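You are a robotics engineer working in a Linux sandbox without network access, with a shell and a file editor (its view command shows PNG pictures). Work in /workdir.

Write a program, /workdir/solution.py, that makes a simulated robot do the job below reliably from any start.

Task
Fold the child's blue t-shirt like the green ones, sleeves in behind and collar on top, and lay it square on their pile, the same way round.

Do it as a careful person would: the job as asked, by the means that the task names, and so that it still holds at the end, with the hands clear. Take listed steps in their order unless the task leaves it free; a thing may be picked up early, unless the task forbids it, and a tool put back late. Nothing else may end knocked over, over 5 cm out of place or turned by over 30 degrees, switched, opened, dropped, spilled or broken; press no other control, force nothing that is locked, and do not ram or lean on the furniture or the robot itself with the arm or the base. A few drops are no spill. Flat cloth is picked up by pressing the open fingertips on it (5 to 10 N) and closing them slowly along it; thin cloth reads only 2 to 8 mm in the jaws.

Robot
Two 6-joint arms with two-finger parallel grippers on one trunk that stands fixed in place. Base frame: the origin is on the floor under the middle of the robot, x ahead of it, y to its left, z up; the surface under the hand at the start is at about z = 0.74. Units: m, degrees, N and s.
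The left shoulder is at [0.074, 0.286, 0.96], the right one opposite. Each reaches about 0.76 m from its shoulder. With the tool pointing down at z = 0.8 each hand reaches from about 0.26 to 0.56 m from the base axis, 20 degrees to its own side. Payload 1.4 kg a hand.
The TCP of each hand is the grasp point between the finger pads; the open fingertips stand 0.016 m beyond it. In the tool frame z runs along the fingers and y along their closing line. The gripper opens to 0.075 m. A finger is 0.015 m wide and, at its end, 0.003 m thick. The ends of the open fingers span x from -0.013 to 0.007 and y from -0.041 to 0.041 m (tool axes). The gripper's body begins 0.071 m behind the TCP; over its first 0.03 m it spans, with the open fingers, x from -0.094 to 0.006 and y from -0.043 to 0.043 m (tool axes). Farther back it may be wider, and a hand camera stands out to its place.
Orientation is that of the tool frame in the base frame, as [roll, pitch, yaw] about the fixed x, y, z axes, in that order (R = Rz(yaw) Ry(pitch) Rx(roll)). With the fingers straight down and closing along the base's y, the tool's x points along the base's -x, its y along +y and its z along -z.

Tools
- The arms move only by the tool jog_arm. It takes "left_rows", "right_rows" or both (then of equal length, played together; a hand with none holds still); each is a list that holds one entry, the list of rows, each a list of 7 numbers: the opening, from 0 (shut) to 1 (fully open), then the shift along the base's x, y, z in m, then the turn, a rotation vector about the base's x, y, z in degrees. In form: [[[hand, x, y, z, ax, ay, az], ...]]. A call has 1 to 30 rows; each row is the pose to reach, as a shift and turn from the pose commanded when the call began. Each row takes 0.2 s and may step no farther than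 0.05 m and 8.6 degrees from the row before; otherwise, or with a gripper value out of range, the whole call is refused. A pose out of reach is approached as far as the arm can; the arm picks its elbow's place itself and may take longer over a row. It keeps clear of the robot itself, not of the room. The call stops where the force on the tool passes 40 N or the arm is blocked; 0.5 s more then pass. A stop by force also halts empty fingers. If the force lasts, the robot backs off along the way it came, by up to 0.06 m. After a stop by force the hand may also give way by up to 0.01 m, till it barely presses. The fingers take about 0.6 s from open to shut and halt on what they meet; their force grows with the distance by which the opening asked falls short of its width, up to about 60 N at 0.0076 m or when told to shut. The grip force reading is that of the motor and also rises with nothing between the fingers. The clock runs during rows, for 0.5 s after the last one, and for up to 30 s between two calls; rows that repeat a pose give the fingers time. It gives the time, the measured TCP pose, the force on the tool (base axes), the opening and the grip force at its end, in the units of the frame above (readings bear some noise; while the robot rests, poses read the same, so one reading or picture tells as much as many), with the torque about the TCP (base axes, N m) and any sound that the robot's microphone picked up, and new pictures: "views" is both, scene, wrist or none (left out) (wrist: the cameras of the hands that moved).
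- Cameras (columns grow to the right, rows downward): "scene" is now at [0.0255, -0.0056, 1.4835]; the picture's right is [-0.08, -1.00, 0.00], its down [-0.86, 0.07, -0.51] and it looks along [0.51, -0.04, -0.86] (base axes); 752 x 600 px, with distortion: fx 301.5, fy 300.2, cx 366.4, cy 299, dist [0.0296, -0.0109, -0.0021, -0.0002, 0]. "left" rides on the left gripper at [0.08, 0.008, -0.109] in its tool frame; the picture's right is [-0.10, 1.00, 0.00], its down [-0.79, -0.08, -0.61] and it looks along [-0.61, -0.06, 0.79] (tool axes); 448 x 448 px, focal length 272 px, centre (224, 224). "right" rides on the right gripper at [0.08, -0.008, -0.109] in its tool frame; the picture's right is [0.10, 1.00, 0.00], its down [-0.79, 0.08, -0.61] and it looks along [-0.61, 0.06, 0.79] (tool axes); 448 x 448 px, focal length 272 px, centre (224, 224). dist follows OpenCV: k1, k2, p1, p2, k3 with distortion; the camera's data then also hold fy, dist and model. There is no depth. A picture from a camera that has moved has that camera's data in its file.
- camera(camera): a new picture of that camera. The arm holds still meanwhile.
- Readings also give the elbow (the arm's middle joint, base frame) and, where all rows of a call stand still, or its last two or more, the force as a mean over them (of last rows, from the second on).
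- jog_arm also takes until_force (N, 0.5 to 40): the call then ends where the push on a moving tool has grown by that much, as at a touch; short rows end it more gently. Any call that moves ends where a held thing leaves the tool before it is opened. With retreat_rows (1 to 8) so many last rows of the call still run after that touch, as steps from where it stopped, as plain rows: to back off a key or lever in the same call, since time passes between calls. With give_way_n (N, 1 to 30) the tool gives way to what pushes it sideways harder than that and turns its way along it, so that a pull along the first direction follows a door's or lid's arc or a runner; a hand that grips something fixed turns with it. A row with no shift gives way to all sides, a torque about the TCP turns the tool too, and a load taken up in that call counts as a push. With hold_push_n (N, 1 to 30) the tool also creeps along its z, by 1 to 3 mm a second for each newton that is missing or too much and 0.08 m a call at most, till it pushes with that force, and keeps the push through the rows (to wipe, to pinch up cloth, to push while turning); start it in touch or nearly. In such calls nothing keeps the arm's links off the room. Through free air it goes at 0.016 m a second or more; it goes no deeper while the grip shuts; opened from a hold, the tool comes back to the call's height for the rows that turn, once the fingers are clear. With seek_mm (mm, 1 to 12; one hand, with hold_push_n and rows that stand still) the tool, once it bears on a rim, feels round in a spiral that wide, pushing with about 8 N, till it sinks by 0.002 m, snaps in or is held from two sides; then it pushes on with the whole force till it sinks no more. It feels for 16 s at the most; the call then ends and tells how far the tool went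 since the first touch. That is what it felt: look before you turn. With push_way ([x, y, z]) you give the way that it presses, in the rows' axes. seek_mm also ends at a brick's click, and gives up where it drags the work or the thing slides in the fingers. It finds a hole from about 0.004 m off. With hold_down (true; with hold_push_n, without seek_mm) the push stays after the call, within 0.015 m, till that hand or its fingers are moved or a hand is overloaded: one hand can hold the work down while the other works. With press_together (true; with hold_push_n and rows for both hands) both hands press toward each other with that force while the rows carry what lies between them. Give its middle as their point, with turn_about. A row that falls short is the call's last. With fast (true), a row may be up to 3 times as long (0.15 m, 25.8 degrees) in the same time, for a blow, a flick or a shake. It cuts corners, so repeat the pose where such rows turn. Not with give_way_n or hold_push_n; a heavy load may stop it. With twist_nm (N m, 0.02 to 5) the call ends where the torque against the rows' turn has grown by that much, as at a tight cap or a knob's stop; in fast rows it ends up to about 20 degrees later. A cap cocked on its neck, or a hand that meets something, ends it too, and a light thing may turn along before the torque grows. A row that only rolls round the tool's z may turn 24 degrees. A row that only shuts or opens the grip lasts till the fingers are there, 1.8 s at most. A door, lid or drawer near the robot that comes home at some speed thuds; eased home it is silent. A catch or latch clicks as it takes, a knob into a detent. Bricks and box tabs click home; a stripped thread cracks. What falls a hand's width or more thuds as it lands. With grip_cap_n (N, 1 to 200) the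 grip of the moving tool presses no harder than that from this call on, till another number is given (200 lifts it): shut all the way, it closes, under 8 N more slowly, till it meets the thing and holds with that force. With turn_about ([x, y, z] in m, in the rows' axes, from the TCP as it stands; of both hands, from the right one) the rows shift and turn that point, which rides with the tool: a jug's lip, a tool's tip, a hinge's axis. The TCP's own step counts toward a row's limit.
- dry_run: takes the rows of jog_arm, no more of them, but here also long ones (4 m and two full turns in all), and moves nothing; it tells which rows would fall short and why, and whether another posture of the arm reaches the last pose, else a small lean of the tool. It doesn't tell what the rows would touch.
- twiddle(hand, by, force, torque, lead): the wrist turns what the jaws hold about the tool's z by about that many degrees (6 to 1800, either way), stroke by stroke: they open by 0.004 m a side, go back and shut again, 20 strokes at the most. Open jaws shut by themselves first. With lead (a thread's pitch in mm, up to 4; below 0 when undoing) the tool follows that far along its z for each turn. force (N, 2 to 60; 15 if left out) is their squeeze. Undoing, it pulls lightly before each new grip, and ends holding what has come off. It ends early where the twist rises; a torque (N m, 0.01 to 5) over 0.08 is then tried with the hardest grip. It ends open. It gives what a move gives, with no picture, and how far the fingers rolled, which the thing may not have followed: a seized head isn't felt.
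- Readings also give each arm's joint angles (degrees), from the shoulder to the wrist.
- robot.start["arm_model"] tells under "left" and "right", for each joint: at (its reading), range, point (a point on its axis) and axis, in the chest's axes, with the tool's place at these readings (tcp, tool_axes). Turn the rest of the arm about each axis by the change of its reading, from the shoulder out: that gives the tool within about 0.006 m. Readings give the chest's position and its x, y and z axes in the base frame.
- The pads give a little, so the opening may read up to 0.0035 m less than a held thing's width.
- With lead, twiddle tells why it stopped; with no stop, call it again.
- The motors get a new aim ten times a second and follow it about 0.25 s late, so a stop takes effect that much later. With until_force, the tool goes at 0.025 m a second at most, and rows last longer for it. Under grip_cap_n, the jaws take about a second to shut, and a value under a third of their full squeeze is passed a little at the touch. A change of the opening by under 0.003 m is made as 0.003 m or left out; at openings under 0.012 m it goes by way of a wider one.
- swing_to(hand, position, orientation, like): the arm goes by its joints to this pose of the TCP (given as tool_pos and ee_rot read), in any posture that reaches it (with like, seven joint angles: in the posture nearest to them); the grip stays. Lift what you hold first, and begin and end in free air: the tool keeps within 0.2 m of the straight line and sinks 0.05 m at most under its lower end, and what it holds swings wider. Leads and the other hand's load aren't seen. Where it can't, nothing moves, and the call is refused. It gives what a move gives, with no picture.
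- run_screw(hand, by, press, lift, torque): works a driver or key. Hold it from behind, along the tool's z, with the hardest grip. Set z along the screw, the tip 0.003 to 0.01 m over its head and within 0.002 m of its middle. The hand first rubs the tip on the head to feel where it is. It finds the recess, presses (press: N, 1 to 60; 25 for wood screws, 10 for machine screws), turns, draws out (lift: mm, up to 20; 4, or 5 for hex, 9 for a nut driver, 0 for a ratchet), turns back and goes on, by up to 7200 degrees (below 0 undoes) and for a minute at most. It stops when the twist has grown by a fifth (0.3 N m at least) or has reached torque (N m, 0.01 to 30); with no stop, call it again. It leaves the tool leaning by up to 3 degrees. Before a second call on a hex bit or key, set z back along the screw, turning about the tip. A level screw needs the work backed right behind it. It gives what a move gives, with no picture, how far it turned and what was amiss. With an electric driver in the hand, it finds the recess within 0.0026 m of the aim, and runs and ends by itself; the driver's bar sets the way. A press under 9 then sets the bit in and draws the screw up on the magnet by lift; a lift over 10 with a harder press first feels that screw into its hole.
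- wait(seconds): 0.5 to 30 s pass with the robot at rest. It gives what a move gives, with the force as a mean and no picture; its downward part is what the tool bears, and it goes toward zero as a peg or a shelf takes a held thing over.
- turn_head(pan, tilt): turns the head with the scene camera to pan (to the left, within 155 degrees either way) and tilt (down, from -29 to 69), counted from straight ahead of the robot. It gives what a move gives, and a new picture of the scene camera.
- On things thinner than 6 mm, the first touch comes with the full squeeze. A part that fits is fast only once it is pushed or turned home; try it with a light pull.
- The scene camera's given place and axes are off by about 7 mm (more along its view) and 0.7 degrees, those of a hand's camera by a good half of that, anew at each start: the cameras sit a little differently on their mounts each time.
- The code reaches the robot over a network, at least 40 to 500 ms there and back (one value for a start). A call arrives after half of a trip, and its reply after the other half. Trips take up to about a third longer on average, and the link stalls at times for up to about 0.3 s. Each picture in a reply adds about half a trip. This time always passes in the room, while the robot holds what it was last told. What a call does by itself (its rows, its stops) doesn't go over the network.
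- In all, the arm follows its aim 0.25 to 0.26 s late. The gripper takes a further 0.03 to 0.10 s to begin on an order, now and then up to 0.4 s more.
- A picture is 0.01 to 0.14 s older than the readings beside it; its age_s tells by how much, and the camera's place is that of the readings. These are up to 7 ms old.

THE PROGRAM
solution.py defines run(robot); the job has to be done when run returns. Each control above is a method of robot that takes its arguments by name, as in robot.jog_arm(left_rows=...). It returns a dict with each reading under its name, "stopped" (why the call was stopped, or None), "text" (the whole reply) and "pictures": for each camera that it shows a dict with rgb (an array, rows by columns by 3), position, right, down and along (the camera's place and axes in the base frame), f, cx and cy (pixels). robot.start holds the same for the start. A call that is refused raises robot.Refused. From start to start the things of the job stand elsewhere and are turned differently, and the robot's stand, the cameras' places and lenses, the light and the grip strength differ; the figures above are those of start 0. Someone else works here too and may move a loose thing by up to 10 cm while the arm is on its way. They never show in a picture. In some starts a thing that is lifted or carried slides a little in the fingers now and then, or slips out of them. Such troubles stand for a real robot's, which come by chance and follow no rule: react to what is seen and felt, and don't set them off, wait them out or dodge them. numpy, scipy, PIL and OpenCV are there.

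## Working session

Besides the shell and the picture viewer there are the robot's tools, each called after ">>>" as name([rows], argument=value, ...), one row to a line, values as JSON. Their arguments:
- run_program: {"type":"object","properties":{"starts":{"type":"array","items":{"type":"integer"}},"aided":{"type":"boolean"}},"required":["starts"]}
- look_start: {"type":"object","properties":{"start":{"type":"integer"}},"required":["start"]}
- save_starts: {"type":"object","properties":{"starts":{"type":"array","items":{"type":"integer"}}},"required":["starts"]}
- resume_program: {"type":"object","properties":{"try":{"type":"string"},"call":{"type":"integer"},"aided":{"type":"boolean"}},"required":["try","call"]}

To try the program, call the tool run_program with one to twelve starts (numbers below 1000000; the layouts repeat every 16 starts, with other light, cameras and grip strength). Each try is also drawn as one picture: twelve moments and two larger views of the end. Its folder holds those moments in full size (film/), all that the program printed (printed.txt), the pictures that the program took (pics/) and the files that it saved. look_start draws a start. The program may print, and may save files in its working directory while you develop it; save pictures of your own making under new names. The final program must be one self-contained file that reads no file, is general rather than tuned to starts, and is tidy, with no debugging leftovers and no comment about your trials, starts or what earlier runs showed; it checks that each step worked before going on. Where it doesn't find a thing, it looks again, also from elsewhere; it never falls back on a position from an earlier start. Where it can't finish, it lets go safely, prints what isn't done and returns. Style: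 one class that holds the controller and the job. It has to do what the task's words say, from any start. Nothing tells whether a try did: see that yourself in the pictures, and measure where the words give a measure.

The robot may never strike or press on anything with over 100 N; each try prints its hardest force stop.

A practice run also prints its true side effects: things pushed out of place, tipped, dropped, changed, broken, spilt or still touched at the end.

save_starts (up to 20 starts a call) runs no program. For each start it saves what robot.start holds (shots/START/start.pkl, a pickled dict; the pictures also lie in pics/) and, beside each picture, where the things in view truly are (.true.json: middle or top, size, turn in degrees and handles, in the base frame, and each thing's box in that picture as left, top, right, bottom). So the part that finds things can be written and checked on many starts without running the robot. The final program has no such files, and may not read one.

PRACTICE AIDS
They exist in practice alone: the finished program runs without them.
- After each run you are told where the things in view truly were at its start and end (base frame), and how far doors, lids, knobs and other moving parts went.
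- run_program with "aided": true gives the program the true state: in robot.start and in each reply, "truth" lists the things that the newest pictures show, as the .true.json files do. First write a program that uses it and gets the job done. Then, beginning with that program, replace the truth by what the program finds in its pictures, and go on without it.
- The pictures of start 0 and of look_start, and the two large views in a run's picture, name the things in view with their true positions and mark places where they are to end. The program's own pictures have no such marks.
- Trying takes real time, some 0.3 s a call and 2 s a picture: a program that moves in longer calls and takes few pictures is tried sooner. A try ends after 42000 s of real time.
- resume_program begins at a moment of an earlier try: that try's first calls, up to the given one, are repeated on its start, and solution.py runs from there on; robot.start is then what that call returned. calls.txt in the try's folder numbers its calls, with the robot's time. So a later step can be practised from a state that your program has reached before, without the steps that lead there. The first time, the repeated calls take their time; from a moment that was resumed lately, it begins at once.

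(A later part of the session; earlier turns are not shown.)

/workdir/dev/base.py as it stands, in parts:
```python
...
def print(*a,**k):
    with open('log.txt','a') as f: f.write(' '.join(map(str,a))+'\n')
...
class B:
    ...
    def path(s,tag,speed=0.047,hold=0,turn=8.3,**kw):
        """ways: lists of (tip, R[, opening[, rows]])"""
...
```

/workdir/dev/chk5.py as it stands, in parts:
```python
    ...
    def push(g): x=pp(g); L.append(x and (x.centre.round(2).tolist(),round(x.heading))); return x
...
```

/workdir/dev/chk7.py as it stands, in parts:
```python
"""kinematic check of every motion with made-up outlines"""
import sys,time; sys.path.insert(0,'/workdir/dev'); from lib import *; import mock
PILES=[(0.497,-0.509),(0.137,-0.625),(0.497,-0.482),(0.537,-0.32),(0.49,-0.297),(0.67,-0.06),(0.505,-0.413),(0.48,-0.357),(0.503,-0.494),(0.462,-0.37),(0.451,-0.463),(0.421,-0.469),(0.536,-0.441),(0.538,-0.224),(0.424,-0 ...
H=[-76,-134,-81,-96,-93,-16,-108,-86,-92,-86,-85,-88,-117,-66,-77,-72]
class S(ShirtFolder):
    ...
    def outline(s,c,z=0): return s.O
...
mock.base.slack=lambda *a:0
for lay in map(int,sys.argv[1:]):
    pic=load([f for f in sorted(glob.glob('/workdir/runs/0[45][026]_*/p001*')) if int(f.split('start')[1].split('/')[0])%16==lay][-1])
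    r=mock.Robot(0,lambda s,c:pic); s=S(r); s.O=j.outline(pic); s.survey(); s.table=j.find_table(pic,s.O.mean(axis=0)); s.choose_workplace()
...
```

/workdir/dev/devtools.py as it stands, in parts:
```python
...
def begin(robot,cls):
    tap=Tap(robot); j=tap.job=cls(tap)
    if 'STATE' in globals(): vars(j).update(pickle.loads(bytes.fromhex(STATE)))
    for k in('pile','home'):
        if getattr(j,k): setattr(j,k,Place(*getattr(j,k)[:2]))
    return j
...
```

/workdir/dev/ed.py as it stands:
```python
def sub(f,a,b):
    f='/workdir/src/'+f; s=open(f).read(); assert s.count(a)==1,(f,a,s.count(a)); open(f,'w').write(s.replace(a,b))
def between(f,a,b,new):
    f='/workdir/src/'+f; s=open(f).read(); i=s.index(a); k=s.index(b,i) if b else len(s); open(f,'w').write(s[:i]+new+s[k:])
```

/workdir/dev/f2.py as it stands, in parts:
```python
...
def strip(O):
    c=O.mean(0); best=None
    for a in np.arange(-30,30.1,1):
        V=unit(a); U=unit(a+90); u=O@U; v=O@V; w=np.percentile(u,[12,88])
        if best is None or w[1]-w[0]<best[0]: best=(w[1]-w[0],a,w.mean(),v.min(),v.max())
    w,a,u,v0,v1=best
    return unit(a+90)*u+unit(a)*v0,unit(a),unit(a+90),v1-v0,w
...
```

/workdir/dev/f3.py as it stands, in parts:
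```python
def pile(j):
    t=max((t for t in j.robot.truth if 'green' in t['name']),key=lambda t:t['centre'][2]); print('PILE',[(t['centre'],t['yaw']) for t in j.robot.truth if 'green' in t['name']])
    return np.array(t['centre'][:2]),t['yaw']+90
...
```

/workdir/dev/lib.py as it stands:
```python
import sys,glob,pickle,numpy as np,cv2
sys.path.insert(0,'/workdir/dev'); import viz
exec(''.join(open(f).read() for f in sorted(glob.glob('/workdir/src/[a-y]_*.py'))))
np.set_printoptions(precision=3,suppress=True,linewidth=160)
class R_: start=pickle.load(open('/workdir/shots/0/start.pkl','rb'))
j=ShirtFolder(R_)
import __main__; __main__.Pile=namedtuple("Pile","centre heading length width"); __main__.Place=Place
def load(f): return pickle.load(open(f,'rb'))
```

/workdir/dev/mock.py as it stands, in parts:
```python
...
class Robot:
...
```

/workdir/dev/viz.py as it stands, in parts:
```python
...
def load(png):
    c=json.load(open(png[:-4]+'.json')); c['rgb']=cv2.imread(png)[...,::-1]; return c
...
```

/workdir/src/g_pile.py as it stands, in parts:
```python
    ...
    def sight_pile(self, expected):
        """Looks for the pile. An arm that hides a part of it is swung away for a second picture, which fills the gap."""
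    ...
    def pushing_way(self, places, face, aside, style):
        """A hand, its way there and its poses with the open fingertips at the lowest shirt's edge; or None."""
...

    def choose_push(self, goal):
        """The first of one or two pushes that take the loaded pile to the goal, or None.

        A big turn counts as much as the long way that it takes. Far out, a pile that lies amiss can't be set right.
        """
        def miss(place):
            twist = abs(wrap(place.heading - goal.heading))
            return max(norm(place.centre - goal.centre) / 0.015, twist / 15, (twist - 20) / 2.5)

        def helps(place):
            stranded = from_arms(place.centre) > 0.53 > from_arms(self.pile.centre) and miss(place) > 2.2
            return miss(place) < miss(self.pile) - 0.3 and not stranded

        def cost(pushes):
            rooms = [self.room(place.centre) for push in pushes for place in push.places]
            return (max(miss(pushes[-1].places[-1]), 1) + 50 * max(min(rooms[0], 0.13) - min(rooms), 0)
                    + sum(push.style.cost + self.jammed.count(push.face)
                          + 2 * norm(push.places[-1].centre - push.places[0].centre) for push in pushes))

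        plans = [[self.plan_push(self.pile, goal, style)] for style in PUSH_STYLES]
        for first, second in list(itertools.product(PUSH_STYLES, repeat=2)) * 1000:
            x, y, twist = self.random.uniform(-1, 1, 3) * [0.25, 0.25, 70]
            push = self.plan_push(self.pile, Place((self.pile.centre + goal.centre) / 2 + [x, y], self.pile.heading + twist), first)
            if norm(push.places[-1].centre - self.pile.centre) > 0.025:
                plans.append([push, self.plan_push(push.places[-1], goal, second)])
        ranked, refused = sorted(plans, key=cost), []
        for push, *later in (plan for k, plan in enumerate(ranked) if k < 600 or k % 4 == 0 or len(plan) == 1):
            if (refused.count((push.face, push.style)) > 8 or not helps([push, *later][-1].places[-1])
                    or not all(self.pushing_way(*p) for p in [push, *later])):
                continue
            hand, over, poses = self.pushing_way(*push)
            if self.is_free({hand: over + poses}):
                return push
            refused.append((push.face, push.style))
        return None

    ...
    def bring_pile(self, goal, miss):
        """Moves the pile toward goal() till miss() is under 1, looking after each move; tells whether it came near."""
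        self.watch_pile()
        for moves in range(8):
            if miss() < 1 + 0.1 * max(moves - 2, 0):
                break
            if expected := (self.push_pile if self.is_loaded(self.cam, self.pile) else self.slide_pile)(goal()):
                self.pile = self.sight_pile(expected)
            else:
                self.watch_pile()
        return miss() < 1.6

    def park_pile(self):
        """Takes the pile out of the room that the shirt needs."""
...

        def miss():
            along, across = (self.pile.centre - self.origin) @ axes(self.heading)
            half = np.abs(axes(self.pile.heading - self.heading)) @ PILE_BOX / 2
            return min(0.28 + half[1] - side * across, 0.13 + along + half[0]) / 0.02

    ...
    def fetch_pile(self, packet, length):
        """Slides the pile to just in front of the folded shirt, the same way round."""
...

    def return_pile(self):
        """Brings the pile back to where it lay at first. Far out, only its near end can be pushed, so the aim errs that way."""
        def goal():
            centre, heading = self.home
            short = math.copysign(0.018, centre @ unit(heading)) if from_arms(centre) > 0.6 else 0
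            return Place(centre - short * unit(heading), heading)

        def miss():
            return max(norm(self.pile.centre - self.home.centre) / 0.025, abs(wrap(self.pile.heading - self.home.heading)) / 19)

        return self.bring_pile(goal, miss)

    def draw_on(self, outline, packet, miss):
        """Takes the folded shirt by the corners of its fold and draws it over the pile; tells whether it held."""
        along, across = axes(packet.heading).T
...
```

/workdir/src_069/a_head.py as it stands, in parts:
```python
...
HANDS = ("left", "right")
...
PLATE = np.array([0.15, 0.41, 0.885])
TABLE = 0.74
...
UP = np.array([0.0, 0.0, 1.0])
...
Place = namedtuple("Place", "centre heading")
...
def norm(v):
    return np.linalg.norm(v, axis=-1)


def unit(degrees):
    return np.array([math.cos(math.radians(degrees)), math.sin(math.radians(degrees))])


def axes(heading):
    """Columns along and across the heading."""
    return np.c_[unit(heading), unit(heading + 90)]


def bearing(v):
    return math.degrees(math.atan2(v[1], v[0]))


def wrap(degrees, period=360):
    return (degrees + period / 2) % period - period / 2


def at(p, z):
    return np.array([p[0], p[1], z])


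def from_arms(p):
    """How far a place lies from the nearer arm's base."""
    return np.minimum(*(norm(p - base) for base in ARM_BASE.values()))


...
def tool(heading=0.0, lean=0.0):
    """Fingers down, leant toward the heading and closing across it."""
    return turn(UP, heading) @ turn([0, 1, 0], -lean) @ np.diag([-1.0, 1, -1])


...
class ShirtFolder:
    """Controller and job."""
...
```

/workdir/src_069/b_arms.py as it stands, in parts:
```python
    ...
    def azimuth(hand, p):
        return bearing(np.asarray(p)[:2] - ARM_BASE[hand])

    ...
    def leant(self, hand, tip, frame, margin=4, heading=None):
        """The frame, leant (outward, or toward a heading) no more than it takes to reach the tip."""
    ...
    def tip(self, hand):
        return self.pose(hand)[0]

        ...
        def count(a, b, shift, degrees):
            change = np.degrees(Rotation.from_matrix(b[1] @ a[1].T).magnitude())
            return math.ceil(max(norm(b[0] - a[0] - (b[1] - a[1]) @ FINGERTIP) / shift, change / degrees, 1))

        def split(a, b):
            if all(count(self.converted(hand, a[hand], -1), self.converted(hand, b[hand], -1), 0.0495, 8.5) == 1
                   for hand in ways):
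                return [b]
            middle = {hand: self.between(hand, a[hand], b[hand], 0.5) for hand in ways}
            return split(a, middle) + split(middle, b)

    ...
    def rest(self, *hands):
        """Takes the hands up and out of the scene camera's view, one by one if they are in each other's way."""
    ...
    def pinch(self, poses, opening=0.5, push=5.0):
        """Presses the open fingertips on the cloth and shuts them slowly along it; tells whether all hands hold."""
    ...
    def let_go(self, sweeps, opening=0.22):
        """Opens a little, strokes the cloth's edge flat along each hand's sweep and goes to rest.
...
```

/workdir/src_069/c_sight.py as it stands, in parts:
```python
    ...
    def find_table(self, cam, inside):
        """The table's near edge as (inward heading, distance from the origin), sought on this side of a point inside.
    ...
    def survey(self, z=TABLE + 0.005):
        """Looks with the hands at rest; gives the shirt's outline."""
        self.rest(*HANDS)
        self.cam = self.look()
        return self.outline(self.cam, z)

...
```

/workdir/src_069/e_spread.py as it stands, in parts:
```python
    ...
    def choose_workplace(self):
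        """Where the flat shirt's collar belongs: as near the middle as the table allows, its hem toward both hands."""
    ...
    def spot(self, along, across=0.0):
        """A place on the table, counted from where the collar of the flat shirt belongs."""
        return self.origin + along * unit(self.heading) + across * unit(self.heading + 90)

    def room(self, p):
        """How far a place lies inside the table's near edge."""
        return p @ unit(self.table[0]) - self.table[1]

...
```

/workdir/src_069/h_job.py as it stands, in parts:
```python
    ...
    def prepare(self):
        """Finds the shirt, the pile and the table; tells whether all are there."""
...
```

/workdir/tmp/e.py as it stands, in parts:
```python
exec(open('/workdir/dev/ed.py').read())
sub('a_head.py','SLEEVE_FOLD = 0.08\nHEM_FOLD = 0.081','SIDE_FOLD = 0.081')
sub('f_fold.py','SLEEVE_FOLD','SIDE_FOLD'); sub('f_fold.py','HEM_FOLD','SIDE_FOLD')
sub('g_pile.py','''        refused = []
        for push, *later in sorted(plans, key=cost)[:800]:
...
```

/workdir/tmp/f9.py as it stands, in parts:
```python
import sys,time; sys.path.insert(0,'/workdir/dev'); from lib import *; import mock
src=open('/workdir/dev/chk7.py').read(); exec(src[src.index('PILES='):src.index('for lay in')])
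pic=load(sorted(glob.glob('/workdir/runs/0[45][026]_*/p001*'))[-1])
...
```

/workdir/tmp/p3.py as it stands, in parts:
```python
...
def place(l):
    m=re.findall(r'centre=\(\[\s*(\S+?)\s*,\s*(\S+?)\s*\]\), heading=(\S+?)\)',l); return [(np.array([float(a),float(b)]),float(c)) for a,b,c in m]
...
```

```bash
cd /workdir; python - <<'E'
exec(open('dev/ed.py').read())
between('g_pile.py','    def choose_push(self, goal):','        plans = [[','''    def choose_push(self, goal):
        """The first of one or two pushes that take the loaded pile to the goal, or None.

        They keep it off the table's edge and the mounting plate, and don't leave it amiss far out: there it would be stuck.
        """
        def miss(place):
            return max(norm(place.centre - goal.centre) / 0.015, abs(wrap(place.heading - goal.heading)) / 15)

        def cramped(place):
            return max(0.13 - self.room(place.centre), 0.18 - norm(np.maximum(np.abs(place.centre) - PLATE[:2], 0)), 0)

        def squeeze(pushes):
            return max(cramped(place) for push in pushes for place in push.places) - cramped(self.pile)

        def helps(pushes):
            end = pushes[-1].places[-1]
            stranded = from_arms(end.centre) > 0.53 > from_arms(self.pile.centre) and miss(end) > 2.2
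            return miss(end) < miss(self.pile) - 0.3 and squeeze(pushes) < cramped(goal) + 0.03 and not stranded

        def cost(pushes):
            return (max(miss(pushes[-1].places[-1]), 1) + 50 * squeeze(pushes)
                    + sum(push.style.cost + self.jammed.count(push.face)
                          + 2 * norm(push.places[-1].centre - push.places[0].centre) for push in pushes))

''')
between('g_pile.py','        ranked, refused = sorted(plans','            hand, over, poses = self.pushing_way(*push)','''        ranked, refused = sorted(filter(helps, plans), key=cost), []
        for push, *later in (plan for k, plan in enumerate(ranked) if k < 600 or k % 4 == 0 or len(plan) == 1):
            if refused.count((push.face, push.style)) > 8 or not all(self.pushing_way(*p) for p in [push, *later]):
                continue
''')
between('g_pile.py','    def return_pile(self):','        def miss():\n            return max(norm(self.pile.centre - self.home','''    def return_pile(self):
        """Brings the pile back to where it lay at first.

        A big turn is begun in the middle of the workplace. Far out, only the pile's near end can be pushed,
        so the aim errs that way.
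        """
        def goal():
            centre, heading = self.home
            if abs(twist := wrap(heading - self.pile.heading)) > 70:
                return Place(self.spot(0.16), heading - math.copysign(45, twist))
            short = math.copysign(0.018, centre @ unit(heading)) if from_arms(centre) > 0.6 else 0
            return Place(centre - short * unit(heading), heading)

''')
sub('g_pile.py','for moves in range(8):','for moves in range(10):')
sub('g_pile.py','if miss() < 1 + 0.1 * max(moves - 2, 0):','if miss() < np.clip(0.8 + 0.1 * moves, 1, 1.5):')
E
cat > dev/chk8.py <<'E'
"""noisy pushes home: LAYOUT N SEED"""
import sys,time; sys.path.insert(0,'/workdir/dev'); from lib import *; import mock
src=open('/workdir/dev/chk7.py').read(); exec(src[src.index('PILES='):src.index('for lay in')])
rng=np.random.default_rng(int(sys.argv[3]) if len(sys.argv)>3 else 1)
class N(S):
    def move(s,*a,**k): return ShirtFolder.move(s,*a[:2])
    def choose_push(s,g): r=ShirtFolder.choose_push(s,g); s.log.append('%d%s%s'%(r.face,'ab'[r.style.facing==0],s.pushing_way(*r)[0][0]) if r else '-'); return r
    def push_pile(s,g):
        r=ShirtFolder.push_pile(s,g)
        if r:
            d=r.centre-s.pile.centre; tw=wrap(r.heading-s.pile.heading); k=min(1,0.4+norm(d)/0.2); drift=np.array([-0.04*norm(d),0.00045*tw*(lay==5)])
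            r=Place(r.centre+axes(bearing(d))@drift+k*rng.normal(0,0.01,2),r.heading+k*rng.normal(0,5)); s.least=min(s.least,s.room(r.centre))
            if len(sys.argv)>4: print('    ',s.log[-1],r.centre,round(r.heading))
        return r
for lay in map(int,sys.argv[1].split(',')):
  pic=load([f for f in sorted(glob.glob('/workdir/runs/0[45][026]_*/p001*')) if int(f.split('start')[1].split('/')[0])%16==lay][-1])
  for k in range(int(sys.argv[2])):
    r=mock.Robot(0,lambda s,c:pic); s=N(r); s.log=[]; s.least=1; s.O=j.outline(pic); s.survey(); s.table=table=j.find_table(pic,s.O.mean(axis=0)) if k==0 else table; s.choose_workplace(); s.random=rng
    tw=np.clip(rng.normal(-8*(lay==5)+5*(lay==1),9),-24,24); p=Place(s.spot(0.32,0)-0.26*unit(s.heading+tw*.8)+rng.normal(0,0.015,2),s.heading+tw)
    s.home=Place(np.array(PILES[lay]),H[lay]+90.); s.pile=p; s.top=True
    t=time.time(); ok=s.return_pile(); print(lay,p.centre,round(p.heading),ok,round(norm(s.pile.centre-s.home.centre)*1000),round(wrap(s.pile.heading-s.home.heading)),'room',round(s.room(p.centre)*1000),round(s.least*1000),*s.log,round(time.time()-t),flush=True)
E
(python dev/chk8.py 5 20 > tmp/c5.txt &  python dev/chk8.py 1,12,13 9 2 > tmp/c1.txt; wait); cat tmp/c5.txt; echo; cat tmp/c1.txt
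```

```text
5 [0.39 0.27] -26 True 20 -5 room 224 153 3al 2al 3al 3bl 8
5 [0.409 0.293] -37 True 15 -13 room 254 175 1al 3al 3al 3bl 8
5 [0.36 0.27] -26 True 11 -9 room 203 197 1al 3al 3al 3bl 9
5 [0.386 0.283] -28 True 22 -15 room 230 209 1al 3al 3al 3bl 10
5 [0.399 0.299] -36 True 20 -12 room 251 206 1al 3al 3bl 6
5 [0.384 0.304] -34 True 22 -25 room 244 189 1al 3al 3al 3bl 3bl - 17
5 [0.448 0.306] -45 True 12 -8 room 291 195 1al 3al 3bl 3bl 8
5 [0.379 0.288] -33 True 10 -17 room 229 193 1al 3al 3al 3bl 3bl 10
5 [0.392 0.268] -39 True 16 -7 room 225 191 1al 3al 3bl 6
5 [0.395 0.293] -37 True 15 -7 room 244 203 1al 3al 3bl 6
5 [0.369 0.3  ] -32 True 9 -17 room 231 181 1al 3al 3al 3bl 8
5 [0.397 0.261] -31 True 6 1 room 223 173 1al 3al 3bl 3bl 8
5 [0.39  0.261] -24 True 9 -11 room 218 195 1al 3al 3bl 8
5 [0.412 0.264] -30 True 29 -11 room 235 215 1al 3al 3al 3bl 8
5 [0.391 0.288] -32 True 18 -5 room 238 149 3al 1al 3bl 3bl 9
5 [0.393 0.252] -23 True 12 -10 room 214 200 1al 3al 3bl 7
5 [0.378 0.271] -30 True 13 -14 room 216 198 1al 3al 3al 3bl 8
5 [0.389 0.271] -24 True 3 -9 room 224 191 1al 3al 3bl 6
5 [0.394 0.309] -38 True 11 -17 room 254 195 1al 3al 3al 3bl 8
5 [0.384 0.284] -30 True 11 -5 room 230 184 1al 3al 3bl 3bl 8

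1 [ 0.379 -0.35 ] 34 True 9 -14 room 231 263 3ar 1ar 3ar 3ar 8
1 [ 0.39  -0.402] 48 True 5 -9 room 275 233 0ar 1ar 3ar 3ar 3ar 8
1 [ 0.427 -0.38 ] 49 True 8 -14 room 287 255 3ar 1ar 3ar 3ar 8
1 [ 0.431 -0.381] 45 True 16 -16 room 290 250 3ar 1ar 3ar 6
1 [ 0.387 -0.297] 23 True 6 -12 room 199 260 3ar 3ar 3ar 3ar 7
1 [ 0.368 -0.339] 41 True 9 -10 room 216 181 0br 1ar 3ar 3ar 7
1 [ 0.381 -0.323] 31 True 11 -5 room 213 182 0br 1ar 3ar 3ar 3ar 3ar 10
1 [ 0.377 -0.359] 35 True 5 -19 room 237 251 3ar 1ar 3ar 3ar 3ar 9
1 [ 0.372 -0.34 ] 28 True 18 -20 room 219 245 0br 3ar 3ar 3ar 3ar 9
12 [0.376 0.035] -16 True 12 22 room 147 139 3bl 3ar 1ar 0al 3ar 3ar 3ar 12
12 [ 0.335 -0.01 ] 5 True 21 24 room 106 127 3ar 1ar 0al 3bl 3ar 10
12 [0.356 0.002] -2 True 23 17 room 127 149 3ar 1ar 3ar 1ar 3ar 0al 3ar 3ar 13
12 [ 0.331 -0.017] 1 True 16 10 room 103 131 3ar 1ar 3ar 3ar 3ar 11
12 [0.335 0.001] 2 True 19 21 room 107 131 3ar 3ar 1ar 3ar 0al 3ar 11
12 [ 0.348 -0.01 ] -1 True 9 13 room 119 208 3ar 3ar 3ar 3ar 3ar 1ar 10
12 [ 0.377 -0.029] 7 True 6 -8 room 149 193 3ar 3ar 3ar 3ar 3ar 1ar 11
12 [ 0.376 -0.024] 9 True 21 7 room 148 209 3ar 3ar 3ar 5
12 [0.346 0.047] -6 True 10 10 room 117 134 3ar 3ar 3ar 3ar 7
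13 [0.337 0.049] -8 True 23 16 room 99 127 3ar 3ar 3ar 3ar 7
13 [0.341 0.024] -6 True 8 12 room 103 125 3ar 3ar 3ar 5
13 [0.353 0.033] -11 True 10 -12 room 115 138 3ar 3ar 3ar 3ar 1ar 8
13 [ 0.334 -0.031] 10 True 19 12 room 95 185 3ar 3ar 3
13 [0.361 0.013] -2 True 17 17 room 122 142 3ar 3ar 3ar 5
13 [ 0.351 -0.024] 2 True 16 14 room 113 162 3ar 0al 3ar 6
13 [ 0.345 -0.004] -6 True 6 11 room 106 130 3ar 3ar 3ar 9
13 [0.352 0.021] -8 True 7 10 room 114 124 3ar 3ar 3ar 5
13 [0.369 0.04 ] -8 True 14 18 room 131 155 3ar 3ar 3ar 5
```

```bash
cd /workdir; sed "s#/workdir/src/#/workdir/src_067b/#" dev/lib.py > dev/lib_old.py; sed 's/from lib import/from lib_old import/' dev/chk8.py > tmp/chk8o.py; (python tmp/chk8o.py 1,12,13 9 2 > tmp/c1.txt & python dev/chk8.py 12 5 2 v > tmp/c5.txt; wait); cat tmp/c1.txt tmp/c5.txt; for r in 068_start1020 069_start1036 068_start1021 069_start1037 068_start1025 069_start1041; do tail -75 runs/$r/calls.txt | awk '{printf "%s", substr($4,1,1)} END{print ""}'; done
```

```text
1 [ 0.379 -0.35 ] 34 True 4 -3 room 231 204 2ar 3ar 3ar 2ar 4
1 [ 0.39  -0.402] 48 True 15 -8 room 275 221 2ar 2ar 3ar 3
1 [ 0.358 -0.324] 32 True 22 -13 room 198 180 2ar 3ar 3ar 3ar 4
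1 [ 0.382 -0.345] 36 True 5 -15 room 230 206 2ar 3ar 3ar 1ar 3ar 5
1 [ 0.387 -0.297] 23 True 11 -13 room 199 181 2ar 3ar 3ar 3
1 [ 0.394 -0.337] 34 True 16 -19 room 233 205 2ar 2ar 3ar 3ar 4
1 [ 0.358 -0.294] 25 True 12 -3 room 177 153 2ar 3ar 3ar 3
1 [ 0.372 -0.325] 26 True 7 -10 room 209 184 2ar 3ar 3ar 3
1 [ 0.356 -0.315] 23 True 15 3 room 191 174 2ar 3ar 3ar 3ar 4
12 [0.346 0.013] -6 True 15 11 room 118 147 3ar 3ar 3ar 3ar 4
12 [ 0.348 -0.046] 9 True 12 -14 room 120 190 3ar 3ar 3ar 3ar 3ar 1ar 6
12 [0.357 0.024] -6 True 7 18 room 128 147 3ar 3ar 3ar 3ar 3ar 3ar 6
12 [0.338 0.009] -8 True 23 17 room 109 126 3ar 3ar 3ar 3ar 3ar 3ar 6
12 [0.364 0.031] -6 True 11 14 room 135 212 3ar 3ar 3ar 3
12 [ 0.363 -0.082] 17 True 15 24 room 135 204 3ar 3ar 3ar 3ar 3ar 3ar 6
12 [ 0.356 -0.009] -1 True 23 17 room 127 173 3ar 3ar 3ar 1ar 3ar 5
12 [ 0.368 -0.021] 2 True 17 14 room 139 241 3ar 3ar 1ar 3ar 4
12 [0.362 0.011] 2 True 21 19 room 133 196 3ar 3ar 3ar 3ar 3ar 5
13 [ 0.35  -0.057] 14 True 8 10 room 111 219 3ar 0ar 3ar 4
13 [0.342 0.003] 4 True 1 16 room 103 126 3ar 3ar 3ar 3
13 [0.35  0.013] -7 True 13 8 room 112 146 3ar 0al 3ar 5
13 [0.354 0.02 ] -9 True 14 18 room 116 129 3ar 3ar 3ar 4
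13 [ 0.338 -0.052] 13 True 8 12 room 99 142 3ar 3ar 3ar 3
13 [ 0.373 -0.034] 11 True 9 14 room 134 235 3ar 3ar 2
13 [0.371 0.017] -1 True 2 11 room 132 171 3ar 3ar 2
13 [ 0.359 -0.066] 20 True 11 12 room 120 227 3ar 3ar 2
13 [0.346 0.011] -4 True 10 9 room 108 137 3ar 3ar 3ar 3
     3ar [ 0.428 -0.163] 35
     3ar [ 0.465 -0.216] 38
     3ar [ 0.523 -0.305] 17
     3ar [ 0.511 -0.379] -1
     3ar [ 0.506 -0.478] -18
     1ar [ 0.533 -0.443] -31
12 [ 0.342 -0.012] 2 True 4 -4 room 114 201 3ar 3ar 3ar 3ar 3ar 1ar 11
     3ar [ 0.423 -0.205] 34
     3ar [ 0.529 -0.45 ] -7
     1ar [ 0.539 -0.431] -17
12 [ 0.355 -0.006] 1 True 11 10 room 126 196 3ar 3ar 1ar 5
     3ar [ 0.422 -0.132] 32
     3ar [ 0.45 -0.17] 38
     3ar [ 0.532 -0.282] 7
     3ar [ 0.526 -0.439] -14
12 [ 0.364 -0.054] 16 True 10 13 room 136 195 3ar 3ar 3ar 3ar 7
     3ar [ 0.411 -0.171] 31
     3ar [ 0.445 -0.205] 43
     3ar [ 0.456 -0.23 ] 32
     3ar [ 0.499 -0.33 ] 5
     3ar [ 0.515 -0.484] -15
     1ar [ 0.529 -0.453] -22
12 [ 0.375 -0.052] 13 True 14 5 room 146 184 3ar 3ar 3ar 3ar 3ar 1ar 10
     3ar [ 0.422 -0.143] 40
     3ar [ 0.511 -0.292] 7
     3ar [ 0.497 -0.429] -18
     3ar [ 0.48 -0.49] -33
     1ar [ 0.524 -0.438] -40
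12 [0.36  0.014] -3 True 12 -13 room 131 195 3ar 3ar 3ar 3ar 1ar 8
jjcccdjcjjjjjjjjjjcdjjcjjjjjjjjjjcdjjcjjjjjjjjjcdjcjjjjjjjjjcdjcjjjjjjjjjcc
jjjjjcdjjcjjjjjjjjjjcdjjcjjjjjjjjjcdjcjjjjjjjjjcdjcjjjjjjjjjcdjcjjjjjjjjjcc
cdjcjjjcdjcjjjcdjcjjjcjjcjjjcccjcjjjccjcjjjjcccdjjcjjjjjjjcdjjcjjjjjjjjjjcc
jjcccdjcjjjjjjjcdjjcjjjjjjjjjjcdjjcjjjjjjjjjjccdjjcjjjjjjjjjjcdjcjjjjjjjjjc
jjcjcjjjcccjcjjcjjjccjcjjjcccdjcjjjjjjjjjcdjcjjjjjjcjcjdjcjjjjjjjjjcjcjcjcj
jjjcjcjdjcjjjjjjjjjcjcjdjcjjjjjjjjjcjcjcjcjdjcjjjjjjjjjcjcjdjcjjjjjjjjjcjcj
```

```bash
cd /workdir; python - <<'E'
exec(open('dev/ed.py').read())
sub('g_pile.py','0.18 - norm(np.maximum','0.16 - norm(np.maximum')
between('g_pile.py','    def return_pile(self):','        def miss():\n            return max(norm(self.pile.centre - self.home','''    def return_pile(self):
        """Brings the pile back to where it lay at first.

        Far out, only its near edges can be pushed. So a big turn is begun in the middle of the workplace,
        and the aim errs toward the near end.
        """
        def goal():
            centre, heading = self.home
            if from_arms(centre) < 0.6:
                return self.home
            if abs(twist := wrap(heading - self.pile.heading)) > 70:
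                return Place(self.spot(0.16), heading - math.copysign(45, twist))
            return Place(centre - math.copysign(0.018, centre @ unit(heading)) * unit(heading), heading)

''')
E
cat > dev/x2.py <<'E'
def run(robot):
    j=begin(robot,J)
    try:
        j.prepare(); print('PARK',j.park_pile())
        for _ in range(2):
            O=j.survey(); c=O.mean(axis=0); q=j.spot(0.25,0.4)
            if norm(c-q)<0.12: break
            h='left'; fr=j.leant(h,at(c,0.76),tool(j.azimuth(h,c)))
            j.pinch({h:(at(c,0.755),fr)},0.7,3); j.move({h:[(at(c,0.92),fr),(at(q,0.9),tool(20)),(at(q,0.8),tool(20))]}); j.let_go({h:np.zeros(2)},0.8)
        j.fetch_pile(Place(j.spot(0.31),0),0.22)
        cp=j.choose_push; keep=[]
        j.choose_push=lambda g:(keep.append(cp(g)),keep[-1])[1]
        j.pile=j.sight_pile(j.push_pile(j.home)); print('PUSH',keep[0])
        hand,over,poses=j.pushing_way(*keep[0]); j.move({hand:over})
        for t,f in (poses[1],poses[4],poses[-1]):
            j.move({hand:[(t+0.04*UP,f)]}); out=[]
            for z in(0.02,0.012,0.006,0,-0.006,-0.012,-0.018):
                j.move({hand:[(at(t,TABLE+z),f)]}); out.append((round((j.tip(hand)[2]-TABLE)*1000,1),round(j.reading[hand+'_force'][2])))
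            print('PROBE',t,out); j.move({hand:[(t+0.04*UP,f)]})
        j.rest(*HANDS)
    except Exception: print(traceback.format_exc())
E
cat dev/hdr.py dev/x2.py > dev/_e.py; python dev/mk2.py _e.py
```

```text
(no output)
```

>>> run_program(starts=[1033,1023,1038,1034,1022,1039,1036,1037], aided=true)

```text
start 1033: the program ran to its end; ended at 220 s after 127 calls; force stops 0; side effects: guest pile was pushed out of place; picture: runs/070_start1033/film.png
truly, at the start (base frame, m): blue t-shirt middle [0.454, -0.022, 0.766], its own corners (two of the hem, then the upper outer ends) [[0.472, -0.027, 0.741], [0.432, 0.027, 0.741], [0.407, 0.06, 0.745], [0.527, -0.089, 0.741]], the middle of its top edge [0.442, 0.092, 0.741], 24% lying open; folded green t-shirt middle [0.462, -0.37, 0.771], turned -86.0 degrees; folded green t-shirt middle [0.462, -0.365, 0.75], turned -89.0 degrees
truly, at the end (base frame, m): blue t-shirt middle [0.557, 0.383, 0.767], its own corners (two of the hem, then the upper outer ends) [[0.59, 0.346, 0.741], [0.521, 0.338, 0.741], [0.496, 0.326, 0.756], [0.606, 0.425, 0.741]], the middle of its top edge [0.458, 0.401, 0.742], 24% lying open; folded green t-shirt middle [0.381, -0.199, 0.771], turned -66.0 degrees; folded green t-shirt middle [0.371, -0.186, 0.75], turned -72.0 degrees

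start 1023: the program ran to its end; ended at 172 s after 126 calls; force stops 0; side effects: guest pile was pushed out of place; picture: runs/070_start1023/film.png
truly, at the start (base frame, m): blue t-shirt middle [0.456, -0.132, 0.766], its own corners (two of the hem, then the upper outer ends) [[0.472, -0.143, 0.741], [0.45, -0.079, 0.741], [0.437, -0.039, 0.745], [0.505, -0.218, 0.741]], the middle of its top edge [0.48, -0.02, 0.741], 24% lying open; folded green t-shirt middle [0.498, -0.471, 0.771], turned -72.0 degrees; folded green t-shirt middle [0.496, -0.465, 0.75], turned -74.0 degrees
truly, at the end (base frame, m): blue t-shirt middle [0.53, 0.384, 0.764], its own corners (two of the hem, then the upper outer ends) [[0.572, 0.343, 0.741], [0.501, 0.322, 0.741], [0.477, 0.369, 0.741], [0.627, 0.395, 0.741]], the middle of its top edge [0.454, 0.425, 0.742], 26% lying open; folded green t-shirt middle [0.386, -0.199, 0.771], turned -55.0 degrees

start 1038: the program ran to its end; ended at 198 s after 126 calls; force stops 0; side effects: none; picture: runs/070_start1038/film.png
truly, at the start (base frame, m): blue t-shirt middle [0.441, -0.004, 0.766], its own corners (two of the hem, then the upper outer ends) [[0.458, -0.014, 0.741], [0.434, 0.049, 0.741], [0.419, 0.088, 0.745], [0.494, -0.088, 0.741]], the middle of its top edge [0.461, 0.109, 0.741], 24% lying open; folded green t-shirt middle [0.424, -0.464, 0.771], turned -77.0 degrees; folded green t-shirt middle [0.423, -0.455, 0.75], turned -80.0 degrees
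truly, at the end (base frame, m): blue t-shirt middle [0.545, 0.4, 0.768], its own corners (two of the hem, then the upper outer ends) [[0.61, 0.35, 0.741], [0.533, 0.361, 0.741], [0.497, 0.37, 0.741], [0.626, 0.454, 0.741]], the middle of its top edge [0.473, 0.439, 0.744], 22% lying open; folded green t-shirt middle [0.391, -0.47, 0.771], turned -74.0 degrees; folded green t-shirt middle [0.391, -0.461, 0.75], turned -77.0 degrees

start 1034: the program ran to its end; ended at 221 s after 126 calls; force stops 0; side effects: none; picture: runs/070_start1034/film.png
truly, at the start (base frame, m): blue t-shirt middle [0.413, -0.151, 0.766], its own corners (two of the hem, then the upper outer ends) [[0.43, -0.157, 0.741], [0.395, -0.1, 0.741], [0.373, -0.065, 0.745], [0.48, -0.223, 0.741]], the middle of its top edge [0.41, -0.036, 0.741], 24% lying open; folded green t-shirt middle [0.451, -0.463, 0.771], turned -85.0 degrees; folded green t-shirt middle [0.451, -0.457, 0.75], turned -87.0 degrees
truly, at the end (base frame, m): blue t-shirt middle [0.556, 0.369, 0.763], its own corners (two of the hem, then the upper outer ends) [[0.598, 0.306, 0.741], [0.526, 0.315, 0.741], [0.476, 0.339, 0.741], [0.582, 0.447, 0.741]], the middle of its top edge [0.448, 0.376, 0.742], 27% lying open; folded green t-shirt middle [0.416, -0.47, 0.771], turned -70.0 degrees; folded green t-shirt middle [0.417, -0.463, 0.75], turned -68.0 degrees

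start 1022: the program ran to its end; ended at 183 s after 126 calls; force stops 0; side effects: none; picture: runs/070_start1022/film.png
truly, at the start (base frame, m): blue t-shirt middle [0.441, -0.004, 0.766], its own corners (two of the hem, then the upper outer ends) [[0.458, -0.014, 0.741], [0.434, 0.049, 0.741], [0.419, 0.088, 0.745], [0.494, -0.088, 0.741]], the middle of its top edge [0.461, 0.109, 0.741], 24% lying open; folded green t-shirt middle [0.424, -0.464, 0.771], turned -77.0 degrees; folded green t-shirt middle [0.423, -0.455, 0.75], turned -80.0 degrees
truly, at the end (base frame, m): blue t-shirt middle [0.551, 0.404, 0.768], its own corners (two of the hem, then the upper outer ends) [[0.645, 0.307, 0.76], [0.534, 0.371, 0.741], [0.493, 0.388, 0.741], [0.613, 0.465, 0.741]], the middle of its top edge [0.475, 0.439, 0.742], 24% lying open; folded green t-shirt middle [0.386, -0.473, 0.771], turned -74.0 degrees; folded green t-shirt middle [0.386, -0.464, 0.75], turned -77.0 degrees

start 1039: the program ran to its end; ended at 202 s after 126 calls; force stops 0; side effects: guest pile was pushed out of place; picture: runs/070_start1039/film.png
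truly, at the start (base frame, m): blue t-shirt middle [0.456, -0.132, 0.766], its own corners (two of the hem, then the upper outer ends) [[0.472, -0.143, 0.741], [0.45, -0.079, 0.741], [0.437, -0.039, 0.745], [0.505, -0.218, 0.741]], the middle of its top edge [0.48, -0.02, 0.741], 24% lying open; folded green t-shirt middle [0.498, -0.471, 0.771], turned -72.0 degrees; folded green t-shirt middle [0.496, -0.465, 0.75], turned -74.0 degrees
truly, at the end (base frame, m): blue t-shirt middle [0.531, 0.39, 0.765], its own corners (two of the hem, then the upper outer ends) [[0.6, 0.291, 0.741], [0.532, 0.336, 0.741], [0.453, 0.389, 0.747], [0.598, 0.43, 0.741]], the middle of its top edge [0.44, 0.419, 0.742], 25% lying open; folded green t-shirt middle [0.436, -0.33, 0.771], turned -50.0 degrees; folded green t-shirt middle [0.432, -0.329, 0.75], turned -52.0 degrees

start 1036: the program ran to its end; ended at 173 s after 126 calls; force stops 0; side effects: guest pile was pushed out of place; picture: runs/070_start1036/film.png
truly, at the start (base frame, m): blue t-shirt middle [0.433, -0.046, 0.766], its own corners (two of the hem, then the upper outer ends) [[0.452, -0.049, 0.741], [0.407, 0.0, 0.741], [0.378, 0.031, 0.745], [0.513, -0.105, 0.741]], the middle of its top edge [0.409, 0.066, 0.741], 24% lying open; folded green t-shirt middle [0.536, -0.441, 0.771], turned -117.0 degrees; folded green t-shirt middle [0.534, -0.432, 0.75], turned -120.0 degrees
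truly, at the end (base frame, m): blue t-shirt middle [0.553, 0.369, 0.767], its own corners (two of the hem, then the upper outer ends) [[0.55, 0.325, 0.741], [0.495, 0.302, 0.741], [0.517, 0.367, 0.751], [0.593, 0.388, 0.741]], the middle of its top edge [0.472, 0.362, 0.742], 24% lying open; folded green t-shirt middle [0.425, -0.233, 0.771], turned -49.0 degrees

start 1037: the program ran to its end; ended at 216 s after 132 calls; force stops 2, the hardest at 54 N; side effects: guest pile was pushed out of place; picture: runs/070_start1037/film.png
truly, at the start (base frame, m): blue t-shirt middle [0.435, 0.222, 0.766], its own corners (two of the hem, then the upper outer ends) [[0.451, 0.21, 0.741], [0.434, 0.275, 0.741], [0.423, 0.316, 0.745], [0.478, 0.132, 0.741]], the middle of its top edge [0.467, 0.332, 0.741], 24% lying open; folded green t-shirt middle [0.538, -0.224, 0.771], turned -66.0 degrees; folded green t-shirt middle [0.536, -0.222, 0.75], turned -69.0 degrees
truly, at the end (base frame, m): blue t-shirt middle [0.562, 0.369, 0.767], its own corners (two of the hem, then the upper outer ends) [[0.561, 0.348, 0.741], [0.49, 0.353, 0.741], [0.492, 0.372, 0.757], [0.659, 0.371, 0.741]], the middle of its top edge [0.55, 0.457, 0.749], 26% lying open
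```

```bash
cd /workdir; cat > tmp/pb.py <<'E'
import glob,re,sys
for d in sorted(glob.glob(f'/workdir/runs/{sys.argv[1]}_*')):
    print(d[-4:]); Z=[]
    for l in open(d+'/log.txt'):
        if l.startswith('push_pile<'):
            m=re.search(r'\[([^\]]*)\] e\[([^\]]*)\] F\[([^\]]*)\]',l); z=float(m[1].split()[2])*1000-740; Z.append('%d(%s,F%s)'%(z,m[2].split()[2],m[3].split()[2])+('STOP' if 'STOP' in l else ''))
        elif 'STOP' in l: print('   ',l[:150].strip())
        if l.startswith('CAL'): print('  ',l[l.index("'right"):].strip())
        if l.startswith('PUSH '): print('  ',*Z)
        if l.startswith('PROBE'): print('  ',l.strip())
E
python tmp/pb.py 070
```

```text
1022
   'right': ([-1.437,  0.414, -0.252,  2.495, -0.363,  3.232])}
   85(3,F1) 12(-2,F0) 10(-4,F-2) 14(-1,F0) 14(1,F0) 11(-1,F0) 11(-2,F-1) 17(3,F1) 111(-3,F-2)
   PROBE [0.317 0.089 0.752] [(20.8, -2), (14.6, 0), (8.7, 1), (3.5, 0), (3.0, 2), (2.7, 3), (2.4, 6)]
   PROBE [ 0.327 -0.147  0.752] [(22.2, 3), (13.3, 1), (7.5, 1), (2.4, 1), (0.8, 5), (0.1, 10), (-0.4, 13)]
   PROBE [ 0.365 -0.351  0.752] [(20.9, 2), (12.8, 1), (7.0, 1), (1.0, 3), (-0.1, 6), (-0.9, 12), (-1.4, 15)]
1023
   'right': ([-0.916,  0.23 , -0.525, -0.004,  1.294, -4.716])}
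   82(0,F0) 14(0,F0) 9(-3,F-1) 12(-3,F-3) 13(-2,F-4) 11(-3,F0) 13(-2,F0) 12(-2,F1) 112(-2,F-2)
   PROBE [0.291 0.09  0.752] [(21.4, -1), (14.6, 1), (9.0, 0), (7.0, 1), (6.0, 4), (5.6, 5), (5.7, 6)]
   PROBE [ 0.275 -0.024  0.752] [(22.2, 2), (13.9, 2), (8.2, 1), (3.6, 3), (3.3, 5), (2.8, 8), (2.3, 10)]
   PROBE [ 0.282 -0.111  0.752] [(21.7, 2), (13.3, 1), (6.9, 2), (1.6, 1), (0.9, 6), (0.4, 12), (-0.2, 16)]
1033
   'right': ([-0.371,  3.832, -5.349,  9.117, -0.298,  1.476])}
   84(2,F0) 15(1,F1) 17(5,F2) 18(6,F2) 19(7,F3) 20(8,F2) 21(9,F4) 22(10,F6) 110(-2,F-2)
   PROBE [0.294 0.08  0.752] [(21.3, -1), (14.6, 1), (7.6, 1), (2.9, 0), (-3.3, 0), (-5.1, 2), (-5.6, 5)]
   PROBE [ 0.287 -0.015  0.752] [(22.4, 1), (14.4, 1), (8.4, 0), (2.3, 1), (-2.7, 3), (-3.5, 6), (-4.0, 7)]
   PROBE [ 0.29  -0.082  0.752] [(21.5, 0), (13.6, 1), (7.9, 0), (1.4, 1), (-1.3, 7), (-1.7, 8), (-2.4, 13)]
1034
   'right': ([ 0.301, -0.171,  0.413,  0.097, -0.244, -2.435])}
   83(1,F-2) 12(-2,F-2) 14(0,F-3) 11(-2,F-3) 10(-4,F-2) 17(1,F-1) 16(4,F2) 15(7,F4) 106(-2,F-2)
   PROBE [0.315 0.09  0.752] [(20.2, 0), (11.2, -2), (8.6, 2), (6.2, 2), (5.8, 3), (6.1, 4), (5.1, 8)]
   PROBE [ 0.331 -0.145  0.752] [(20.3, 2), (11.9, 1), (5.1, 1), (1.5, 3), (1.5, 5), (1.2, 8), (1.0, 13)]
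   PROBE [ 0.377 -0.346  0.752] [(21.8, 2), (14.0, 2), (8.5, 1), (2.5, 1), (-0.3, 6), (-0.8, 10), (-1.2, 16)]
1036
   'right': ([ 0.614, -0.091,  0.219, -0.045, -0.75 , -1.927])}
   83(1,F0) 16(2,F0) 9(-3,F0) 13(-2,F1) 12(-2,F-1) 14(0,F-1) 11(-1,F0) 13(0,F-2) 112(-2,F-2)
   PROBE [0.281 0.091 0.752] [(21.9, 1), (14.2, -1), (8.3, 0), (4.0, 2), (3.9, 2), (3.3, 5), (3.2, 7)]
   PROBE [ 0.288 -0.045  0.752] [(21.5, 2), (14.0, 1), (8.2, 1), (2.2, 2), (2.0, 5), (1.5, 8), (1.1, 10)]
   PROBE [ 0.32  -0.149  0.752] [(21.2, 2), (13.3, 1), (7.0, 0), (1.1, 2), (0.7, 7), (-0.0, 13), (-0.3, 17)]
1037
   'right': ([-0.755,  0.295, -0.433, -0.096,  2.615,  3.626])}
   82(0,F-1) 12(-2,F0) 12(-2,F-1) 14(0,F-1) 11(-1,F-1) 15(-97,F-3)
   PROBE [0.263 0.09  0.752] [(23.8, 0), (17.9, 1), (11.4, 1), (4.8, 1), (1.5, 1), (1.1, 2), (0.5, 5)]
   PROBE [ 0.278 -0.06   0.752] [(25.9, 2), (20.0, 4), (19.8, 7), (19.5, 12), (19.5, 14), (19.2, 18), (18.7, 22)]
    run<<module> t=205.9 w=374 STOP=stopped in row 1 (right hand): the force on the tool passed its limit at 42 N (the readings are from after the stop);
    run<<module> t=207.3 w=376 STOP=stopped in row 2 (right hand): the force on the tool passed its limit at 54 N (the readings are from after the stop);
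   PROBE [ 0.333 -0.172  0.752] [(34.6, 9), (32.5, 15), (31.4, 19), (30.6, 28), (28.2, 30), (34.3, 3), (35.5, 3)]
1038
   'right': ([-1.136,  0.44 , -0.346,  2.393, -0.873,  4.137])}
   84(2,F0) 15(1,F0) 8(-4,F-2) 12(-4,F-1) 15(-1,F-1) 11(-2,F-4) 12(-2,F-2) 18(3,F1) 113(-1,F-2)
   PROBE [0.315 0.092 0.752] [(20.6, 2), (14.3, 1), (8.5, 1), (3.1, 3), (3.2, 2), (2.5, 5), (2.0, 6)]
   PROBE [ 0.327 -0.146  0.752] [(21.7, 1), (13.0, 0), (7.2, 2), (1.4, 2), (0.7, 6), (0.2, 9), (0.2, 12)]
   PROBE [ 0.366 -0.351  0.752] [(23.1, 2), (14.8, 1), (8.2, 0), (1.2, 2), (0.5, 7), (-0.2, 12), (-0.7, 19)]
1039
   'right': ([-0.938, -0.061, -0.042, -0.555,  0.949, -4.631])}
   84(2,F1) 12(-2,F0) 11(-3,F-1) 11(-4,F-1) 13(-3,F-2) 15(0,F3) 16(4,F0) 18(6,F3) 109(-3,F-2)
   PROBE [0.311 0.089 0.752] [(20.5, -1), (14.9, 1), (9.1, -1), (6.4, 4), (5.3, 3), (5.5, 6), (5.1, 8)]
   PROBE [ 0.302 -0.094  0.752] [(21.1, 2), (12.7, 1), (7.9, -1), (2.0, 3), (1.5, 6), (0.8, 9), (0.3, 13)]
   PROBE [ 0.343 -0.244  0.752] [(20.9, 2), (13.3, 1), (6.9, 0), (1.6, -2), (0.1, 9), (-0.3, 15), (-0.8, 20)]
```

```bash
cd /workdir; grep -A14 -m1 "push_pile<" runs/070_start1037/log.txt | cut -c1-260; grep -c "out of reach" runs/06[57]_*/log.txt | tr '\n' ' '; grep -h -B1 "out of reach" runs/06[0-7]_*/log.txt | grep -v "^ \|^--" | awk '{print $1}' | sort | uniq -c
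```

```text
push_pile<g t=147.8 w=320 |r [0.259 0.124 0.822] e[ 0 -1  0] F[-1 -7 -1] w74.9
push_pile<g t=153.2 w=324 |r [0.262 0.092 0.752] e[-1  2 -2] F[-2 -1  0] w74.9
push_pile<g t=156.3 w=328 |r [0.258 0.042 0.752] e[-2  3 -2] F[ 0  3 -1] w74.9
push_pile<g t=159.4 w=332 |r [ 0.265 -0.004  0.754] e[0 7 0] F[ 2  4 -1] w74.9
push_pile<g t=162.4 w=336 |r [ 0.276 -0.055  0.751] e[-2  5 -1] F[ 0  3 -1] w74.9
push_pile<g t=163.5 w=338 |r [ 0.272 -0.054  0.755] e[ 10 -19 -97] F[ 0 -2 -3] w74.9
     > right hand out of reach, approached as far as the arm can: row 1 (row 1: the arm would meet the robot's body; short by 0.009 m and 0.0 degrees)
PUSH_PILE [Place(centre=([ 0.542, -0.215]), heading=22.903)] Place(centre=([ 0.378, -0.114]), heading=32.637)
rest<sight_pile t=164.5 w=338 |r [ 0.272 -0.053  0.77 ] e[  42  435 -196] F[-1 -1 -1] w74.9
     > right hand out of reach, approached as far as the arm can: row 1 (row 1: the arm would meet the robot's body; short by 0.023 m and 0.0 degrees)
rest<sight_pile t=170.2 w=342 |r [ 0.229 -0.489  0.969] e[-1 -1  2] F[-3  3 -4] w74.9
rest<sight_pile t=171.7 w=343 |r [ 0.199 -0.55   0.984] e[-1  0  4] F[-3  5 -4] w74.9
   pic34 truth [[0.561, 0.348, 0.741], [0.49, 0.353, 0.741], [0.492, 0.372, 0.757], [0.659, 0.371, 0.741], [0.55, 0.457, 0.749]] 0.26 0.833 []
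SIGHT_PILE  Place(centre=([ 0.374, -0.112]), heading=32.581)
PUSH Push(places=[Place(centre=([ 0.329, -0.003]), heading=5.858), Place(centre=([ 0.339, -0.043]), heading=14.784), Place(centre=([ 0.356, -0.08 ]), heading=23.710), Place(centre=([ 0.378, -0.114]), heading=32.637), Place(centre=([ 0.406, -0.144]), heading=41
runs/065_start306/log.txt:0 runs/065_start311/log.txt:0 runs/065_start321/log.txt:10 runs/065_start323/log.txt:0 runs/065_start324/log.txt:0 runs/065_start326/log.txt:0 runs/065_start328/log.txt:0 runs/065_start332/log.txt:0 runs/065_start333/log.txt:0 runs/065_start337/log.txt:0 runs/065_start341/log.txt:0 runs/065_start357/log.txt:0 runs/067_start364/log.txt:0 runs/067_start365/log.txt:0 runs/067_start366/log.txt:0 runs/067_start367/log.txt:0 runs/067_start368/log.txt:0 runs/067_start369/log.txt:0 runs/067_start370/log.txt:0 runs/067_start372/log.txt:0 runs/067_start373/log.txt:0 runs/067_start375/log.txt:0 runs/067_start377/log.txt:0 runs/067_start389/log.txt:0       1 pinch<hang
      1 put_down<hang
      5 rest<put_down
      2 rest<sight_pile
```

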